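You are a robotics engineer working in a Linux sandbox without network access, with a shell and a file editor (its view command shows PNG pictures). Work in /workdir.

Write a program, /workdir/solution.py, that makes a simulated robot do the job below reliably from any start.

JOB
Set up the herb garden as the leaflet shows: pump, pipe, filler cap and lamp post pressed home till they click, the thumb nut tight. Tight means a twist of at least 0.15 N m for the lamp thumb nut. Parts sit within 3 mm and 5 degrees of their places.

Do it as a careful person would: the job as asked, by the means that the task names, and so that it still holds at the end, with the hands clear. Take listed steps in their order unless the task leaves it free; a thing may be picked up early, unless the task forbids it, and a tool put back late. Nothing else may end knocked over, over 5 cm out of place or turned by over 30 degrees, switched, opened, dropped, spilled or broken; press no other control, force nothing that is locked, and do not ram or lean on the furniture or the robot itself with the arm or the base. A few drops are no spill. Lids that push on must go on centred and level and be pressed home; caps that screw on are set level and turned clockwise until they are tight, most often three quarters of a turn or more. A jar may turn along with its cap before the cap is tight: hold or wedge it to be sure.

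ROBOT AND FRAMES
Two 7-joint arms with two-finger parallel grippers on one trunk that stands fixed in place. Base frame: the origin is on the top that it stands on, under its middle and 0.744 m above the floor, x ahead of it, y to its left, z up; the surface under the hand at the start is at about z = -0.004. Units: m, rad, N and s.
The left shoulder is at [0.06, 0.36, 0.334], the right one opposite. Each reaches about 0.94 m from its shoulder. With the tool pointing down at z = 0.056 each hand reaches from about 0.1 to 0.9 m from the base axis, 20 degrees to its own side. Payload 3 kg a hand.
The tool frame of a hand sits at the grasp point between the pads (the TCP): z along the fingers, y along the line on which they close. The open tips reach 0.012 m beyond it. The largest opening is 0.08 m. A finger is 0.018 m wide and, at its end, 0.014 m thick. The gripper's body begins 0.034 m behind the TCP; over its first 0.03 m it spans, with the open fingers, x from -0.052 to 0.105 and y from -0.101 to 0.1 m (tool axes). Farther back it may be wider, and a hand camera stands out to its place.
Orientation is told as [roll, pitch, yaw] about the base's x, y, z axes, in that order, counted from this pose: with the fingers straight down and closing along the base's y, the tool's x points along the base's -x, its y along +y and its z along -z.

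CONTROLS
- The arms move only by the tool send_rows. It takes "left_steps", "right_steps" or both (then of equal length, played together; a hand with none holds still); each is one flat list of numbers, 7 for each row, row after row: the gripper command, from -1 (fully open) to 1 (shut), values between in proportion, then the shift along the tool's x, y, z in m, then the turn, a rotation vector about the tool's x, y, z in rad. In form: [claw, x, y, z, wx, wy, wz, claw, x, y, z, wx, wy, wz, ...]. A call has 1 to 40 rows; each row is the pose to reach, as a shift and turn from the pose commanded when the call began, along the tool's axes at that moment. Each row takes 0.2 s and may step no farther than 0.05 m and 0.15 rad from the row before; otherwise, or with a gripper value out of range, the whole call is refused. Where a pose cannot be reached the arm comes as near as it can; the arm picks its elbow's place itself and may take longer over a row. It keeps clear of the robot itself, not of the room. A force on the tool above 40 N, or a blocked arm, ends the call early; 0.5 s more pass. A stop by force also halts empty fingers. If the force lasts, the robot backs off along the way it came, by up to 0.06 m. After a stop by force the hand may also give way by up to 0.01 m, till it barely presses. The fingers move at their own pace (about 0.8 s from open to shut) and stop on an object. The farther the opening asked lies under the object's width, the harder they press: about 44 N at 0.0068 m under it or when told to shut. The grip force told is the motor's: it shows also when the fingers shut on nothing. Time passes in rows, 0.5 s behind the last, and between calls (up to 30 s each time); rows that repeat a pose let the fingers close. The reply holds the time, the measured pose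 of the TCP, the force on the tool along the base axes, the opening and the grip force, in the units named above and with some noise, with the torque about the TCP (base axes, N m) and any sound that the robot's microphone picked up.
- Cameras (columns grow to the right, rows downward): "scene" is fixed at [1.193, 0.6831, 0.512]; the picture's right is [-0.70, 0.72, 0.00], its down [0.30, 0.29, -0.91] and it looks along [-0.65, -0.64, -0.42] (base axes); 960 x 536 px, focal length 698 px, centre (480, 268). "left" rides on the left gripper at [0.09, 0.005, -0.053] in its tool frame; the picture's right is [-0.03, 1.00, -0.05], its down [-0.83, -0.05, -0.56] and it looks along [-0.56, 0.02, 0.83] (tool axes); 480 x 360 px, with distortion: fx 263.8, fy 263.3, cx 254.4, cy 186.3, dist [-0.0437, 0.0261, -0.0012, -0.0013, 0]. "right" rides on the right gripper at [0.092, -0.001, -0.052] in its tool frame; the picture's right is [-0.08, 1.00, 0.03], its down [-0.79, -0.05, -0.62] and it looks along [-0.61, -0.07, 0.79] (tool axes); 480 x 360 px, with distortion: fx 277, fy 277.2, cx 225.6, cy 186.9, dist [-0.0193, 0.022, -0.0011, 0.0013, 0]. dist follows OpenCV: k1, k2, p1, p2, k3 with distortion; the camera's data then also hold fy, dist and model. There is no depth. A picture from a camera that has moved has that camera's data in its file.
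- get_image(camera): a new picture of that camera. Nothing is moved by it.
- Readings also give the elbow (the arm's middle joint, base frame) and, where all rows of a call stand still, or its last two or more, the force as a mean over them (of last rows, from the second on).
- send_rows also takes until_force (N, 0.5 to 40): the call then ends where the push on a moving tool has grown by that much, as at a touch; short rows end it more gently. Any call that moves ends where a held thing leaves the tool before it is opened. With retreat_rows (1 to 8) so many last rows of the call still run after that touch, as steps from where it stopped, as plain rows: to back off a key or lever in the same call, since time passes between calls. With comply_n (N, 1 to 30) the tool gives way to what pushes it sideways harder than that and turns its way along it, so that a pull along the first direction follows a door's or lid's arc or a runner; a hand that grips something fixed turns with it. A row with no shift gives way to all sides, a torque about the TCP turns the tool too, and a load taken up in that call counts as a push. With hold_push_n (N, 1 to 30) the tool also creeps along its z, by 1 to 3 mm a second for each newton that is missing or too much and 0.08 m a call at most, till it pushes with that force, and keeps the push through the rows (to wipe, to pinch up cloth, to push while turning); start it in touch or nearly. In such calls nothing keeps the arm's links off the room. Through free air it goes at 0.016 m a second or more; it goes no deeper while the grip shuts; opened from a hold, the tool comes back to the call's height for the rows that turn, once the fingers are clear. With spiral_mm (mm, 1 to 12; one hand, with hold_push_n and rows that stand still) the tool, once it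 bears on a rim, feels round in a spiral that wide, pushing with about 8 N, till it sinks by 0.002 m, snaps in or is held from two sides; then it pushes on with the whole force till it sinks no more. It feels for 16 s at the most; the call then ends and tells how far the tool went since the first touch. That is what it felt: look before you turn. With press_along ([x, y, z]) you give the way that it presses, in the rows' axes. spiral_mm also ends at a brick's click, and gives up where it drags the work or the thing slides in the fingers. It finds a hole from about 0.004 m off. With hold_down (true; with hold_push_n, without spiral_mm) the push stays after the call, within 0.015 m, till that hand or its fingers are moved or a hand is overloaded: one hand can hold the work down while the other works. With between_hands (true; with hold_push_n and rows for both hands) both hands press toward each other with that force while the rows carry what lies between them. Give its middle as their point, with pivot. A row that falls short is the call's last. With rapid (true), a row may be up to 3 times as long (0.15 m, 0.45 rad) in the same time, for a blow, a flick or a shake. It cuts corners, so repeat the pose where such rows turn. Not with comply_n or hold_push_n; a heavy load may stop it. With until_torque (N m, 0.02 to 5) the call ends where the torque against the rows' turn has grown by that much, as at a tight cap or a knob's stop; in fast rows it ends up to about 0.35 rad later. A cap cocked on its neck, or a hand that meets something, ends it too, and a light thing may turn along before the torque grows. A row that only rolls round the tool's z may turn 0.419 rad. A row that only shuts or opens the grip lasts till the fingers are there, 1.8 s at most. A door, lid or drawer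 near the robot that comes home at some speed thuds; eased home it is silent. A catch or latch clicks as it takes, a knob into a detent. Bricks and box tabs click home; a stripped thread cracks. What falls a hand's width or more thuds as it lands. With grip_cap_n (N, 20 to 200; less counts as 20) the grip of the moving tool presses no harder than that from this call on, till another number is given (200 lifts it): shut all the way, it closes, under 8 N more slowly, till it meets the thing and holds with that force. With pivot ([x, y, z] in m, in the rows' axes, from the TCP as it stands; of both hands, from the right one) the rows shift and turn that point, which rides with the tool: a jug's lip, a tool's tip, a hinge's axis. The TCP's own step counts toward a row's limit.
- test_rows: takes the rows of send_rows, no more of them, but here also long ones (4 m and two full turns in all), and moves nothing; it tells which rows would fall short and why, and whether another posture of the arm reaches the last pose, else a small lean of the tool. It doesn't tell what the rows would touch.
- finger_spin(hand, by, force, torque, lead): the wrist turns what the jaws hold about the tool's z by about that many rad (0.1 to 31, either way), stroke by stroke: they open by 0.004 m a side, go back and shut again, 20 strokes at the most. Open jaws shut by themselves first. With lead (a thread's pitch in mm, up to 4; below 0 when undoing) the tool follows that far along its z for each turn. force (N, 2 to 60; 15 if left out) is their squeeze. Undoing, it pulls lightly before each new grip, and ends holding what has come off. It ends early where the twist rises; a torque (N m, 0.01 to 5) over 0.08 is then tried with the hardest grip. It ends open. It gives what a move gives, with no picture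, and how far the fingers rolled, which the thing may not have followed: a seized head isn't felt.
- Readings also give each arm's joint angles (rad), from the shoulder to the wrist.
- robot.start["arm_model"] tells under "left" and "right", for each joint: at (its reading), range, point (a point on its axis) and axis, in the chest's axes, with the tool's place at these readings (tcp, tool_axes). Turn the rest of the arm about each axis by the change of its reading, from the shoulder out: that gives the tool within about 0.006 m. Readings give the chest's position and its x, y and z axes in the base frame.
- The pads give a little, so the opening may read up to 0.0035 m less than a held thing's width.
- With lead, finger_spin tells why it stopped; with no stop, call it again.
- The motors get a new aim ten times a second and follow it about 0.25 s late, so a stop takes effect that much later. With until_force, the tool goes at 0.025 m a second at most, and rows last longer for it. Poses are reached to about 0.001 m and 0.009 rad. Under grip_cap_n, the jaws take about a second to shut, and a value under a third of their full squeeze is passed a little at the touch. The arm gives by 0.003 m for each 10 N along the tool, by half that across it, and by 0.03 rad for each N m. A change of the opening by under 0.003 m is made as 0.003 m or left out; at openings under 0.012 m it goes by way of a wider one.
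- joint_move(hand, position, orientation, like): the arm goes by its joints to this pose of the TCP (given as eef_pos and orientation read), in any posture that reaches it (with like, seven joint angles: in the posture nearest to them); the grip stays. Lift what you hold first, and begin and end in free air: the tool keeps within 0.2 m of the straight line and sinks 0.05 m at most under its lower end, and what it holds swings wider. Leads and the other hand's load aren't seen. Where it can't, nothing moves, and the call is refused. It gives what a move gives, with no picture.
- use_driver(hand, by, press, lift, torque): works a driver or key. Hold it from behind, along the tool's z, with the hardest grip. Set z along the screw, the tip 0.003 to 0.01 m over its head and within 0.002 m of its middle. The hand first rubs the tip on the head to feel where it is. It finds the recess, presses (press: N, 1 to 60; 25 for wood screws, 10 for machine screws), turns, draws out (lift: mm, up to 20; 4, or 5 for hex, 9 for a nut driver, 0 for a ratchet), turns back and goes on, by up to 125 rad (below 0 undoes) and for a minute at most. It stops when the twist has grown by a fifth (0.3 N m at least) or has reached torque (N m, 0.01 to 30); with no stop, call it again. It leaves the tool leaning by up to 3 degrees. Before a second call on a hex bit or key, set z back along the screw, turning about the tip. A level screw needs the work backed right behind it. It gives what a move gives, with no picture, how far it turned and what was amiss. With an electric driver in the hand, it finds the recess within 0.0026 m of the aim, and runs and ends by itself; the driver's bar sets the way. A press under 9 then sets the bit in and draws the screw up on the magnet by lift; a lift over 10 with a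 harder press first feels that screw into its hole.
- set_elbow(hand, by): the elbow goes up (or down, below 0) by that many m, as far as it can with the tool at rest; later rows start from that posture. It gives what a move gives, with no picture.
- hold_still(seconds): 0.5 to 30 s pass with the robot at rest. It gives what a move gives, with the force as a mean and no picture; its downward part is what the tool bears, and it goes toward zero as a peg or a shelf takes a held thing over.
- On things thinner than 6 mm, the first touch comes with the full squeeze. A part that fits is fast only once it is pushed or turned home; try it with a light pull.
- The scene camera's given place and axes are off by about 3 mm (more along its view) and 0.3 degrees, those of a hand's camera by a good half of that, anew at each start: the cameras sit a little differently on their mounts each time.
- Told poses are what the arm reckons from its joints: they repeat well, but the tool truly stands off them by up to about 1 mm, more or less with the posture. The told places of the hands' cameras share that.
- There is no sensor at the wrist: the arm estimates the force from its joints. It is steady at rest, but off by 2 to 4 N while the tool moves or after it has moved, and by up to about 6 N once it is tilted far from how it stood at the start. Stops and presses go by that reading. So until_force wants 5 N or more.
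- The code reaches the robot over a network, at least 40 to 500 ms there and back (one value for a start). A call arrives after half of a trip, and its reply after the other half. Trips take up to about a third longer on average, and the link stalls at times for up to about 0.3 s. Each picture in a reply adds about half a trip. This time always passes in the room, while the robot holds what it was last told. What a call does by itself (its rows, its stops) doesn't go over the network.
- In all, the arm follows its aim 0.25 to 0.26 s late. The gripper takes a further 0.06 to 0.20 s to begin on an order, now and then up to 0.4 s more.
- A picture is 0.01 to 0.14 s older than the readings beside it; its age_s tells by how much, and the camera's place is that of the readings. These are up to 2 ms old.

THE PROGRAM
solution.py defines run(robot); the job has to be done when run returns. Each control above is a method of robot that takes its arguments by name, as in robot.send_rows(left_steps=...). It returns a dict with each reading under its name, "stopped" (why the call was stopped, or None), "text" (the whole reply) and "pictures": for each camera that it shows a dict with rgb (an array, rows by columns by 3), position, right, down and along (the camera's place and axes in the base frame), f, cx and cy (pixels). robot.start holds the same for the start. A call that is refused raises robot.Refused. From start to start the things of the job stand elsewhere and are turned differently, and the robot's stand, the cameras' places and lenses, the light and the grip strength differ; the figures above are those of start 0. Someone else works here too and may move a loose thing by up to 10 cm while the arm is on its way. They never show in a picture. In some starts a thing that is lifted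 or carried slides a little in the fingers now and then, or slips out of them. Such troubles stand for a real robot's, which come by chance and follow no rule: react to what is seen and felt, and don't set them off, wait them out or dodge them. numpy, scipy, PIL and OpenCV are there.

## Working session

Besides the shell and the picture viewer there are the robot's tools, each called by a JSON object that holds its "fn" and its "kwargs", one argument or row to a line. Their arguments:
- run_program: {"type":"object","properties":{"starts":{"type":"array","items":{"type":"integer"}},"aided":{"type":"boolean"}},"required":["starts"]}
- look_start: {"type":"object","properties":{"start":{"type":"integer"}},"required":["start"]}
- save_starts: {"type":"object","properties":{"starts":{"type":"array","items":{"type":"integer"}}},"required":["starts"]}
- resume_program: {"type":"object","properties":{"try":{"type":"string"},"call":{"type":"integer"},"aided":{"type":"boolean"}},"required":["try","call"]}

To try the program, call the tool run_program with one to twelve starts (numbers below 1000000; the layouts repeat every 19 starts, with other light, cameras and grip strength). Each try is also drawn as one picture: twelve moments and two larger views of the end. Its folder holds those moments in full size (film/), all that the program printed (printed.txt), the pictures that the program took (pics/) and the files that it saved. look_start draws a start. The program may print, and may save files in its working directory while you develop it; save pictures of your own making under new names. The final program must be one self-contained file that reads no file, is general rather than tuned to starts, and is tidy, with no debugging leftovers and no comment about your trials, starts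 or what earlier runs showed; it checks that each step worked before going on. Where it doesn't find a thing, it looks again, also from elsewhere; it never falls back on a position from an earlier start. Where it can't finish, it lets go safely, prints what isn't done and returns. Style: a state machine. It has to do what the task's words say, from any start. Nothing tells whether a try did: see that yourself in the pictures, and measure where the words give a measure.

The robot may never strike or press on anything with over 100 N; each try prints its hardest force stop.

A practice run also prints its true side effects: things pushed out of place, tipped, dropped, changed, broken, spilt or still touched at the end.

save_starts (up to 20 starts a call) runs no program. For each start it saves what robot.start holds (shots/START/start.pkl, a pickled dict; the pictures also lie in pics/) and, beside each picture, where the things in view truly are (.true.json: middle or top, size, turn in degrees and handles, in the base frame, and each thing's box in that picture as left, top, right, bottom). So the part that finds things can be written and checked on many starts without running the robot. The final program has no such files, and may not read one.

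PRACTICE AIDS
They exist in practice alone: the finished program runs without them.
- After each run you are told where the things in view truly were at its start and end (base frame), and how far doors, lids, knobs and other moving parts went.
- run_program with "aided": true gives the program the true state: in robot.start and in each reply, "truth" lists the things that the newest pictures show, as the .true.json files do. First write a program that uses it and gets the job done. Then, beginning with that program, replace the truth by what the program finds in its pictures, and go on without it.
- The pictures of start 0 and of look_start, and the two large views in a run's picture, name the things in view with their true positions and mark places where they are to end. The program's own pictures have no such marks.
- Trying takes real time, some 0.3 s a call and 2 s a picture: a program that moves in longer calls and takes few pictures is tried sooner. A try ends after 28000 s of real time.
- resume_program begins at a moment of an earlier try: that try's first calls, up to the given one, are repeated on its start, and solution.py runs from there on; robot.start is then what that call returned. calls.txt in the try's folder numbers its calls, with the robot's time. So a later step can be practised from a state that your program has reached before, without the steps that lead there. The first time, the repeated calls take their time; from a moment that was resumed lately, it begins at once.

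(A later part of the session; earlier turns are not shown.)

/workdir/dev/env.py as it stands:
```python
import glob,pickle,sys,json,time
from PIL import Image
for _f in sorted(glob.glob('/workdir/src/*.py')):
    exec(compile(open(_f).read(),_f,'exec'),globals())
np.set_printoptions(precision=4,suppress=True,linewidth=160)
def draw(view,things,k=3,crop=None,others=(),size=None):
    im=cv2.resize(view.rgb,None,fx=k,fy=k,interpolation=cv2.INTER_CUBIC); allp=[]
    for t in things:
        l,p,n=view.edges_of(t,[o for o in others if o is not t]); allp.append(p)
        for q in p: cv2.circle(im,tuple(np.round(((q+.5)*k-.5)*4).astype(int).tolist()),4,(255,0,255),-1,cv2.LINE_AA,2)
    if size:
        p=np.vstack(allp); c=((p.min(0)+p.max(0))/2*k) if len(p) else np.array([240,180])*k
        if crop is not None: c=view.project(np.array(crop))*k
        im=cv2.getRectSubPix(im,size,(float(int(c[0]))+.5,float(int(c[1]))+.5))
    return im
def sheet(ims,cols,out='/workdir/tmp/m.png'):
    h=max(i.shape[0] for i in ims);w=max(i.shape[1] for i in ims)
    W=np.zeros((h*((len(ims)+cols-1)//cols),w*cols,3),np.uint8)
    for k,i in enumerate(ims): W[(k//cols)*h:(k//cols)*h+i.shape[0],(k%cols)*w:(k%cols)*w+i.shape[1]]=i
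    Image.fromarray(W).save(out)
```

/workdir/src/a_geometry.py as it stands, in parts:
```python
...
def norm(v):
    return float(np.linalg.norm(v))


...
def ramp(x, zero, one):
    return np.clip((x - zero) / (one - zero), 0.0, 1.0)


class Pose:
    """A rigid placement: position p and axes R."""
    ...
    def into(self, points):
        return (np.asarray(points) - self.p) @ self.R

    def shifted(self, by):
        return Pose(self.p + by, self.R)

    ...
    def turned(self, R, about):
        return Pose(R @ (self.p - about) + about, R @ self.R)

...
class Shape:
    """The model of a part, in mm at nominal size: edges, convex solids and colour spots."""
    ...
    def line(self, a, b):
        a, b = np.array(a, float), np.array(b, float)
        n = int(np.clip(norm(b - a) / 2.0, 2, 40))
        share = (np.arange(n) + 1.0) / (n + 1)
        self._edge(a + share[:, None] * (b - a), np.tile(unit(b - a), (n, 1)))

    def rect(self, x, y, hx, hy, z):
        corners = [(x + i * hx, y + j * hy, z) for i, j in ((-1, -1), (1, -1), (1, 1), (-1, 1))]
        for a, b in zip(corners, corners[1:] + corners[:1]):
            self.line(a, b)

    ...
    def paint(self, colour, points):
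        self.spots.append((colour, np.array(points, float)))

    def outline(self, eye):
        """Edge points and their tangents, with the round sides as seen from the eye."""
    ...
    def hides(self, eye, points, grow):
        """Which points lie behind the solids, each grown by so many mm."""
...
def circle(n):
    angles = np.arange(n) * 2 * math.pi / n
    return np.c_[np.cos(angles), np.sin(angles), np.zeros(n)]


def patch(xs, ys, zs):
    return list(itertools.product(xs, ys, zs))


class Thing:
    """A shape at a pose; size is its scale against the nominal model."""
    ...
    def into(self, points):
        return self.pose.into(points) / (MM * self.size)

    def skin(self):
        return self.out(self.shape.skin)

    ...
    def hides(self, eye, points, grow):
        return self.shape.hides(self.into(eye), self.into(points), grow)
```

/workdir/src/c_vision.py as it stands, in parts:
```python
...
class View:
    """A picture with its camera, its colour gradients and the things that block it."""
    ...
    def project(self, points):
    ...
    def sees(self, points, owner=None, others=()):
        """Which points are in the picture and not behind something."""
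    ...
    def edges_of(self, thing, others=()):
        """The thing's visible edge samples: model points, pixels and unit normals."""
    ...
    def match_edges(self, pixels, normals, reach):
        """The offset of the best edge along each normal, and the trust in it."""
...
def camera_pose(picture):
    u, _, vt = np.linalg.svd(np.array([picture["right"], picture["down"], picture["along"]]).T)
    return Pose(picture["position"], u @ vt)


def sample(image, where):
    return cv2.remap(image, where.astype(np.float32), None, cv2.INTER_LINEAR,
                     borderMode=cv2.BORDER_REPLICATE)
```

```bash
cd /workdir; cat > src/b_shapes.py <<'EOF'
# --------------------------------------------------------------------------
# The kit and the hand (mm at nominal size; z is up when a part is fitted)
# --------------------------------------------------------------------------

# Hue (centre, spread) in degrees, then the ranges of saturation and value.
COLOURS = {
    "green": ((118, 42), (0.25, 1), (0.15, 9)),
    "blue": ((212, 28), (0.40, 1), (0.25, 9)),
    "yellow": ((56, 14), (0.28, 1), (0.72, 9)),
    "red": ((357, 16), (0.42, 1), (0.48, 9)),
    "brown": ((18, 30), (0.20, 1), (0.08, 0.70)),
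    "wood": ((30, 16), (0.30, 1), (0.55, 9)),
    "black": ((0, 180), (0, 1), (0, 0.36)),
    "dark": ((0, 180), (0, 0.35), (0, 0.52)),
    "white": ((0, 180), (0, 0.20), (0.62, 9)),
}

POT_HOLES = [(k * 63.1, -22.3) for k in (-1.5, -0.5, 0.5, 1.5)]
GAUGE_HOLE, PIPE_HOLE, CAP_HOLE = (-106.9, 32.6), (-56.0, 31.6), (96.7, 31.5)
SOCKET = (0.0, 79.4)
RIM, FLOOR, DECK_THICK = 80.2, 5.1, 5.3
PUMP_TOP, SHOULDER, TENON_TOP, STUD_TOP, COLLAR = 40.6, 166.5, 186.6, 199.0, 21.4


def tank_shape():
    s = Shape()
    s.rect(0, 0, 140.4, 64.2, RIM)
    s.box(0, 0, 140.4, 64.2, 0, FLOOR, "")
    s.line((-18.4, 94.6, RIM), (18.4, 94.6, RIM))
    for sign in (-1, 1):
        s.box(sign * 137.4, 0, 3, 64.2, 0, RIM, "")
        s.box(0, sign * 61.2, 140.4, 3, 0, RIM, "")
        s.box(sign * 16, SOCKET[1], 2.4, 15.2, 12, RIM, "")
        s.line((sign * 18.4, 64.2, RIM), (sign * 18.4, 94.6, RIM))
        s.paint("white", patch((-120, -60, 0, 60, 120), [sign * 62], [RIM]))
    s.box(0, 92.2, 18.4, 2.4, 12, RIM, "")
    s.rect(*SOCKET, 11.5, 8.5, RIM - 2.5)
    s.paint("white", patch((-16, 16), (72, 82, 92), [RIM]))
    return s


def deck_shape():
    s = Shape()
    s.box(0, 0, 133.4, 57.0, 0, DECK_THICK, "top")
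    s.box(0, 17.3, 18.3, 4.1, DECK_THICK, 28.5, "", 2)
    for hole in POT_HOLES:
        s.ring(19.7, DECK_THICK, *hole)
    for radius, hole in ((9.2, GAUGE_HOLE), (8.4, PIPE_HOLE), (13.3, CAP_HOLE)):
        s.ring(radius, DECK_THICK, *hole)
    s.paint("green", patch((-126, -80, -30, 30, 65, 126), (-50, 5, 50), [DECK_THICK]))
    return s


def lamp_shape():
    s = Shape()
    s.box(0, 0, 17.3, 16.3, 0, COLLAR, "top sides")
    s.rect(0, 0, 7.4, 6.4, COLLAR)
    s.box(0, -47, 12.2, 31, 0, 17.3, "")
    for x in (-12.1, 12.1):
        s.line((x, -18, 17.3), (x, -77, 17.3))
    s.box(0, -101.4, 106.9, 23.6, 0, 17.2, "top", 3)
    s.ring(5.8, 17.2, 0, -101.9)
    s.paint("white", patch((-95, -60, -25, 25, 60, 95), (-115, -88), [17.2]))
    s.paint("white", patch((-6, 6), (-25, -45, -65), [17.3]))
    return s


def post_shape():
    s = Shape()
    s.box(0, 0, 11.2, 8.15, 0, SHOULDER)
    s.box(0, 0, 7.15, 6.1, SHOULDER, TENON_TOP - 0.5, "top sides")
    s.cone(2.5, TENON_TOP, 2.5, STUD_TOP, "sides")
    heights = (6, 40, 80, 120, 160)
    s.paint("white", patch((-4, 4), (-8.15, 8.15), heights) + patch((-11.2, 11.2), [0], heights)
            + patch([0], (-6.1, 6.1), (172, 180)))
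    return s


def pump_shape():
    s = Shape()
    s.box(0, 0, 22.4, 18.4, 0, PUMP_TOP, rounding=3)
    s.cone(4.6, PUMP_TOP, 4.6, 50.0, "top sides")
    s.paint("dark", patch((-15, 15), (-11, 11), (0, PUMP_TOP))
            + patch((-15, 15), (-18.4, 18.4), (8, 32)) + patch((-22.4, 22.4), (-11, 11), (8, 32)))
    return s


def round_shape(cones, paints, rings=()):
    """A turned part; each paint is a colour with the (radius, height) of its spots."""
    s = Shape()
    for cone in cones:
        s.cone(*cone)
    for ring in rings:
        s.ring(*ring)
    for colour, places in paints:
        s.paint(colour, np.vstack([r * circle(8) + z * EZ for r, z in places]))
    return s


def fingers_shape(opening):
    """Both fingers in the tool frame, with the edges that the hand's camera sees."""
    s = Shape()
    half = opening / MM / 2
    lines = [((8.75, 9.05, 9.85), (8.75, 9.3, -5.15)), ((8.75, 8.7, -5.3), (-8.75, 8.25, -5.25)),
             ((-8.75, 8.25, -5.25), (-8.75, 0.15, -4.75)), ((8.75, 9.05, 9.85), (8.75, -1.25, 9.55)),
             ((8.75, 14.3, 9.1), (8.75, 14.6, -5.3)), ((8.75, 15.85, -5.45), (9.5, 21.75, -15.5))]
    for sign in (-1, 1):
        for ends in lines:
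            s.line(*[(x, sign * (half + y), z) for x, y, z in ends])
        s.box(0, sign * (half + 7.2), 9, 7.4, -5.5, 11, "")
        s.box(0, sign * (half + 14), 10, 6.5, -14, -5.5, "")
        s.box(0, sign * (half + 19), 10.5, 7.5, -36, -14, "")
        s.box(0, sign * (half + 8), 10.5, 8, -36, -27, "")
        s.paint("white", patch([8.75], [sign * (half + 11.8)], (-2, 0, 2, 4, 6)))
    return s


SHAPES = {
    "tank": tank_shape(),
    "deck": deck_shape(),
    "lamp": lamp_shape(),
    "post": post_shape(),
    "pump": pump_shape(),
    "pipe": round_shape(
        [(9.6, 0, 9.6, 14.2), (9.6, 14.2, 5.8, 18, ""), (5.8, 18, 5.8, 44.6, "top sides")],
        [("blue", [(9.6, 7), (5.8, 26), (5.8, 38), (2, 44.6)])]),
    "pot": round_shape(
        [(15.5, 0, 18.8, 39.4, "foot sides"), (24.9, 39.4, 24.9, 41.6, "top foot"),
         (18.9, 41.6, 18.9, 50, "")],
        [("black", [(17.2, 20), (22, 41.6), (12, 50)])], [(16.3, 50)]),
    "plug": round_shape(
        [(11.5, 0, 13.0, 59.6)], [("brown", [(11.9, 15), (12.7, 45), (8.5, 59.6)])], [(3.6, 59.6)]),
    "dome": round_shape(
        [(23.6, 0, 23.6, 32, "top sides"), (23.6, 32, 19, 36.8, "")],
        [("white", [(8, 36.8), (16, 36.8)])]),
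    "cap": round_shape(
        [(13, 0, 13, 9, ""), (17.1, 9, 17.1, 20.4)], [("yellow", [(5, 20.4), (12, 20.4)])]),
    "gauge": round_shape(
        [(8.6, 0, 8.6, 56, "foot sides"), (12.2, 56, 12.2, 72), (12.2, 72, 10.2, 74.3, "")],
        [("red", [(6, 74.3), (12.2, 65)])]),
    "nut": round_shape([(13.8, 0, 13.8, 15.4)], [("green", [(4, 15.4), (10, 15.4)])]),
    "stand": round_shape([(17.3, 0, 17.3, 30.4)], [("wood", [(13.3, 30.4)])], [(9.3, 30.4)]),
}

# How far a part can turn about its z before it looks the same (0: it is round).
SYMMETRY = {"tank": 2 * math.pi, "deck": 2 * math.pi, "lamp": 2 * math.pi, "leaflet": 2 * math.pi,
            "post": math.pi, "pump": math.pi}

UPRIGHT = np.eye(3)
ON_BACK = rot(EX * math.pi / 2)
ON_EDGE = ON_BACK @ rot(EZ * math.pi / 2)
RESTS = {"post": [ON_BACK, ON_EDGE], "pump": [UPRIGHT, ON_BACK, ON_EDGE],
         "pipe": [UPRIGHT, rot(EX * 1.69)]}


EOF
cat >> src/c_vision.py <<'EOF'
def fit(thing, views, spread, reach=6 * MM, others=(), frame=None):
    """Moves a thing till its edges lie on those in the views.

    spread: how far it may be off along and about the axes of frame, and in size.
    """
    frame = frame or Pose(thing.middle)
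    stiffness = 1 / np.maximum(np.array(spread, float), 1e-7) ** 2
    state, moved = np.zeros(7), thing
    for stage in range(7):
        rows, gaps, trusts, widths = [], [], [], []
        for view in views:
            local, pixels, normals = view.edges_of(moved, others)
            if len(local) < 4:
                continue
            points = moved.out(local)
            width = max(2.0, reach * 0.62 ** stage * view.focal[0] / norm(points.mean(0) - view.pose.p))
            gap, trust = view.match_edges(pixels, normals, width)
            slope = np.stack([((view.project(points + 1e-5 * axis) - pixels) * normals).sum(1)
                              for axis in frame.R.T], 1) * 1e5
            arm = frame.into(points) - state[:3]
            stretch = (slope * ((points - moved.pose.p) @ frame.R)).sum(1)
            rows.append(np.c_[slope, np.cross(arm, slope), stretch])
            gaps.append(gap)
            trusts.append(trust)
            widths.append(np.full(len(gap), width))
        if not rows:
            break
        rows, gaps, trusts, widths = map(np.concatenate, (rows, gaps, trusts, widths))
        step = np.zeros(7)
        for tightness in (1.5, 3, 4):
            weight = trusts / (1 + (tightness * (gaps - rows @ step) / widths) ** 2)
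            step = np.linalg.solve(rows.T @ (rows * weight[:, None]) + np.diag(stiffness),
                                   rows.T @ (weight * gaps) - stiffness * state)
        state += step
        moved = thing.at(thing.pose.turned(rot(frame.R @ state[3:6]), frame.p)
                         .shifted(frame.R @ state[:3]))
        moved.size = thing.size * (1 + state[6])
    moved.score = evidence(moved, views, others)
    return moved


def evidence(thing, views, others=()):
    """How well the views bear out a thing's edges and colours, from 0 to 1."""
    edges, colours = [np.zeros(6)], []
    for view in views:
        _, pixels, normals = view.edges_of(thing, others)
        if len(pixels):
            gap, trust = view.match_edges(pixels, normals, 2.0)
            edges.append(ramp(trust, 0.05, 0.35) * np.exp(-0.5 * (gap / 1.1) ** 2))
        for name, local in thing.shape.spots:
            spots = thing.out(local)
            spots = spots[view.sees(spots, thing, others)]
            if len(spots):
                colours.append(sample(view.colour(name), view.project(spots)[None])[0])
    colour = np.concatenate(colours).mean() if colours else 0.5
    return float(np.concatenate(edges).mean() * ramp(colour, 0.05, 0.7))


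def resting(kind, rest, size, x, y, ground, yaw):
    thing = Thing(kind, Pose((x, y, 0), rot(EZ * yaw) @ rest), size)
    return thing.at(thing.pose.shifted(EZ * (ground - thing.skin()[:, 2].min())))


class Plan:
    """The views merged into maps of level slices, in which resting parts are searched."""

    CELL = 1.5 * MM
    SLICE = 4 * MM

    def __init__(self, views, low, high):
        self.views, self.low = views, np.array(low, float)
        self.cells = tuple(8 * fft.next_fast_len(int(n / 8) + 1)
                           for n in (np.array(high) - self.low) / self.CELL)
        self._spectra = {}
        self._masks = []
        for view in views:
            mask = np.zeros(view.rgb.shape[:2], np.float32)
            mask[4:-4, 4:-4] = 1
            for blocker in view.blockers:
                for u, v in view.project(blocker.skin()):
                    cv2.circle(mask, (int(u), int(v)), 9, 0, -1)
            self._masks.append(mask)

    def _slice(self, feature, level):
        """The mean over the views of a colour's fit, or of the edges' doubled direction."""
        nx, ny = self.cells
        xs, ys = (self.low[i] + (np.arange(-1, n // 8 + 1) * 8 + 3.5) * self.CELL
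                  for i, n in enumerate(self.cells))
        grid = np.stack(np.meshgrid(xs, ys, [level * self.SLICE], indexing="ij"), -1)[:, :, 0]
        total, count = np.zeros((nx, ny), np.complex64), np.full((nx, ny), 0.4, np.float32)
        for view, mask in zip(self.views, self._masks):
            where = cv2.resize(view.project(grid).astype(np.float32), None, fx=8, fy=8)[8:-8, 8:-8]
            valid = sample(mask, where)
            j, i, w, h = cv2.boundingRect((valid > 0).astype(np.uint8))
            if min(w, h) < 4:
                continue
            window = np.s_[i:i + h, j:j + w]
            if feature == "edge":
                image = cv2.GaussianBlur(sample(view.rgb, where[window]).astype(np.float32), (0, 0), 1.0)
                gx, gy = cv2.Scharr(image, -1, 0, 1) / 32, cv2.Scharr(image, -1, 1, 0) / 32
                mean = np.full((1, 3), 1 / 3, np.float32)
                xx, yy, xy = (cv2.transform(a, mean) for a in (gx * gx, gy * gy, gx * gy))
                value = (xx - yy + 2j * xy) / (xx + yy + 25)
            else:
                value = sample(view.colour(feature), where[window])
            total[window] += value * valid[window]
            count[window] += valid[window]
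        return total / count

    def _spectrum(self, feature, level, stride):
        key = feature, level, stride
        if key not in self._spectra:
            nx, ny = self.cells
            field = self._slice(feature, level).reshape(nx // stride, stride, ny // stride, stride)
            self._spectra[key] = fft.fft2(field.mean((1, 3)))
        return self._spectra[key]

    def _response(self, marks, turn, stride):
        """The mean of the maps under weighted marks, for every place of the turned pattern."""
        shape = tuple(n // stride for n in self.cells)
        total, count = 0, 0
        for feature, points, weights in marks:
            cells = np.round((points @ turn.T)[:, :2] / (self.CELL * stride)).astype(int) % shape
            levels = np.round(points[:, 2] / self.SLICE).astype(int)
            for level in np.unique(levels):
                here = levels == level
                if here.mean() < 0.15:
                    continue
                pattern = np.zeros(shape, np.complex64)
                np.add.at(pattern, tuple(cells[here].T), weights[here])
                total = total + self._spectrum(feature, level, stride) * fft.fft2(pattern).conj()
                count += here.sum()
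        return np.maximum(fft.ifft2(total).real / count, 0) if count else np.ones(shape)

    def search(self, kind, rest, size, ground, wanted):
        """The likeliest places of a part that rests in the given way."""
        model = resting(kind, rest, size, 0, 0, ground, 0)
        model = model.at(model.pose.shifted(-model.middle * (1, 1, 0)))
        eye = model.into([0, 0, 0.45])
        local, tangents = model.shape.outline(eye)
        tangents = tangents @ model.pose.R.T
        keep = ~model.shape.hides(eye, local, -0.1) & (np.abs(tangents[:, 2]) < 0.6)
        points, tangents = model.out(local[keep]), tangents[keep]
        normals = -np.exp(2j * np.arctan2(tangents[:, 1], tangents[:, 0]))
        spots = [(name, model.out(p[~model.shape.hides(eye, p, -0.1)])) for name, p in model.shape.spots]
        spots = [(name, p, np.ones(len(p))) for name, p in spots if len(p)]
        radius = np.hypot(points[:, 0], points[:, 1]).max()
        stride = 2 if radius > 0.06 else 1
        period = SYMMETRY.get(kind, 0) if abs(rest[2, 2]) > 0.9 else 2 * math.pi
        steps = max(1, int(period * radius / (3.5 * MM * stride)))
        best, best_yaw = 0, 0
        for yaw in np.arange(steps) * period / steps:
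            turn = rot(EZ * yaw)
            score = self._response([("edge", points, normals * np.exp(2j * yaw))], turn, stride)
            score *= self._response(spots, turn, stride)
            best_yaw = np.where(score > best, yaw, best_yaw)
            best = np.maximum(score, best)
        best = np.ascontiguousarray(best, np.float32)
        found = []
        for _ in range(wanted):
            i, j = np.unravel_index(best.argmax(), best.shape)
            x, y = self.low + (np.array([i, j]) * stride + (stride - 1) / 2) * self.CELL
            thing = model.at(Pose((x, y, 0), rot(EZ * best_yaw[i, j])) @ model.pose)
            thing.score = float(best[i, j])
            found.append(thing)
            cv2.circle(best, (int(j), int(i)), 8, 0, -1)
        return found


EOF
cat > dev/surv.py <<'EOF'
import sys; sys.path.insert(0,'/workdir/dev')
from env import *
def toolpose(r,side): return Pose(r[side+'_eef_pos'],Rotation.from_euler('xyz',r[side+'_orientation']).as_matrix()@FINGERS_DOWN)
def calib(pics,mount):
    mean=View({**pics[0],'rgb':np.mean([p['rgb'] for p in pics],0)}); mean.pose=mount
    sh=fingers_shape(0.08); sh.solids=[]
    best=max((fit(Thing('f',Pose(d),1,sh),[mean],[.003]*3+[0]*4,3*MM) for d in [np.zeros(3)]+[g*2.5*MM*e for e in np.eye(3) for g in(-1,1)]),key=lambda t:t.score)
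    sp=np.vstack([p for _,p in sh.spots]); wh=np.median(sample(mean.rgb.astype(np.float32),mean.project(best.out(sp))[None])[0],0)
    return best,mean,(wh/wh.mean()).astype(np.float32)
def load(s):
    D=pickle.load(open(f'/workdir/runs/00{5 if s<12 else 6}_start{s}/views.pkl','rb')); st=D['start']; views=[]; info={}
    for k in SIDES:
        mount=toolpose(st,k).inv()@camera_pose(st['pictures'][k])
        pics=[st['pictures'][k]]+[v['pic'] for v in D['views'] if v['side']==k]
        b,mean,wh=calib(pics,mount); info[k]=(b,mean,wh)
        for p in pics:
            v=View(p); tool=v.pose@mount.inv(); v.pose=tool@mount.shifted(-b.pose.p); v.blockers=[Thing('f',tool,1,fingers_shape(.08))]; v.white=wh; views.append(v)
    return views,st,info
if __name__=='__main__':
    ims=[]
    for s in range(19):
        views,st,info=load(s)
        print(s,*[f"{(-b.pose.p*1e3).round(2)} {b.score:.2f} {wh.round(2)}" for b,m,wh in info.values()])
        if s<6:
            for b,m,wh in info.values(): ims.append(draw(m,[b],2)[480:])
    sheet(ims,2)
EOF
python3 dev/surv.py
```

```text
0 [ 1.07 -0.16 -3.08] 0.85 [1.03 0.98 0.99] [-0.98  0.36  0.5 ] 0.78 [1.04 0.98 0.98]
1 [-0.42 -1.46 -0.46] 0.83 [1.04 0.99 0.97] [-2.31  2.79  0.96] 0.81 [1.02 0.99 0.99]
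2 [ 1.56 -1.12 -1.21] 0.82 [1.01 0.99 1.  ] [ 1.81 -0.5   0.89] 0.83 [0.98 1.01 1.01]
3 [ 2.06 -0.79 -3.12] 0.84 [0.97 1.   1.03] [0.43 0.61 0.24] 0.85 [1.03 0.98 0.98]
4 [ 0.83  0.17 -1.77] 0.81 [1.04 1.   0.97] [-0.74 -1.89 -0.97] 0.85 [1.11 0.95 0.94]
5 [ 0.49 -1.7  -0.51] 0.85 [1.02 1.02 0.95] [1.04 1.02 2.24] 0.84 [0.99 1.02 0.99]
6 [-1.19  0.78 -0.93] 0.80 [1.04 0.98 0.98] [-2.93  1.23  0.92] 0.85 [1.01 1.   0.99]
7 [-1.29 -1.96  1.25] 0.85 [1.02 1.   0.98] [ 0.83  3.65 -0.8 ] 0.79 [0.97 1.02 1.01]
8 [-0.07  0.18  1.35] 0.81 [1.02 1.04 0.93] [ 0.08  1.09 -0.82] 0.84 [1.01 0.99 1.  ]
9 [ 0.38 -1.46 -0.22] 0.85 [1.05 0.97 0.98] [ 1.81 -2.23 -1.01] 0.85 [1.02 1.   0.97]
10 [ 1.01  0.6  -1.38] 0.84 [0.99 1.   1.01] [ 2.99 -0.65 -2.85] 0.83 [0.99 1.03 0.98]
11 [ 1.95 -1.64 -3.41] 0.84 [0.99 1.03 0.98] [ 1.36  4.84 -0.75] 0.37 [1.15 0.95 0.9 ]
12 [ 0.83  0.23 -4.76] 0.84 [1.01 0.99 1.  ] [ 0.64  2.2  -0.42] 0.84 [1.01 0.99 1.  ]
13 [ 0.95  0.95 -1.69] 0.83 [1.01 0.98 1.01] [2.   0.39 0.42] 0.77 [1.01 1.   0.99]
14 [-0.12 -0.25 -2.01] 0.82 [1.06 1.   0.94] [ 1.07  1.26 -0.39] 0.83 [0.97 1.04 0.99]
15 [ 2.29  1.02 -0.54] 0.86 [0.96 1.02 1.02] [-1.96  0.85  0.06] 0.82 [0.99 1.04 0.97]
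16 [ 0.6   1.28 -2.  ] 0.81 [1.02 1.01 0.96] [-0.24  0.49 -0.18] 0.83 [1.07 1.02 0.91]
17 [ 1.15  0.13 -1.51] 0.83 [1.02 1.01 0.97] [-1.06 -0.12  2.92] 0.77 [1.03 1.04 0.93]
18 [ 1.7  -0.12 -1.24] 0.81 [1.01 1.03 0.96] [-1.8   1.02  0.22] 0.81 [1.02 0.99 0.99]
```

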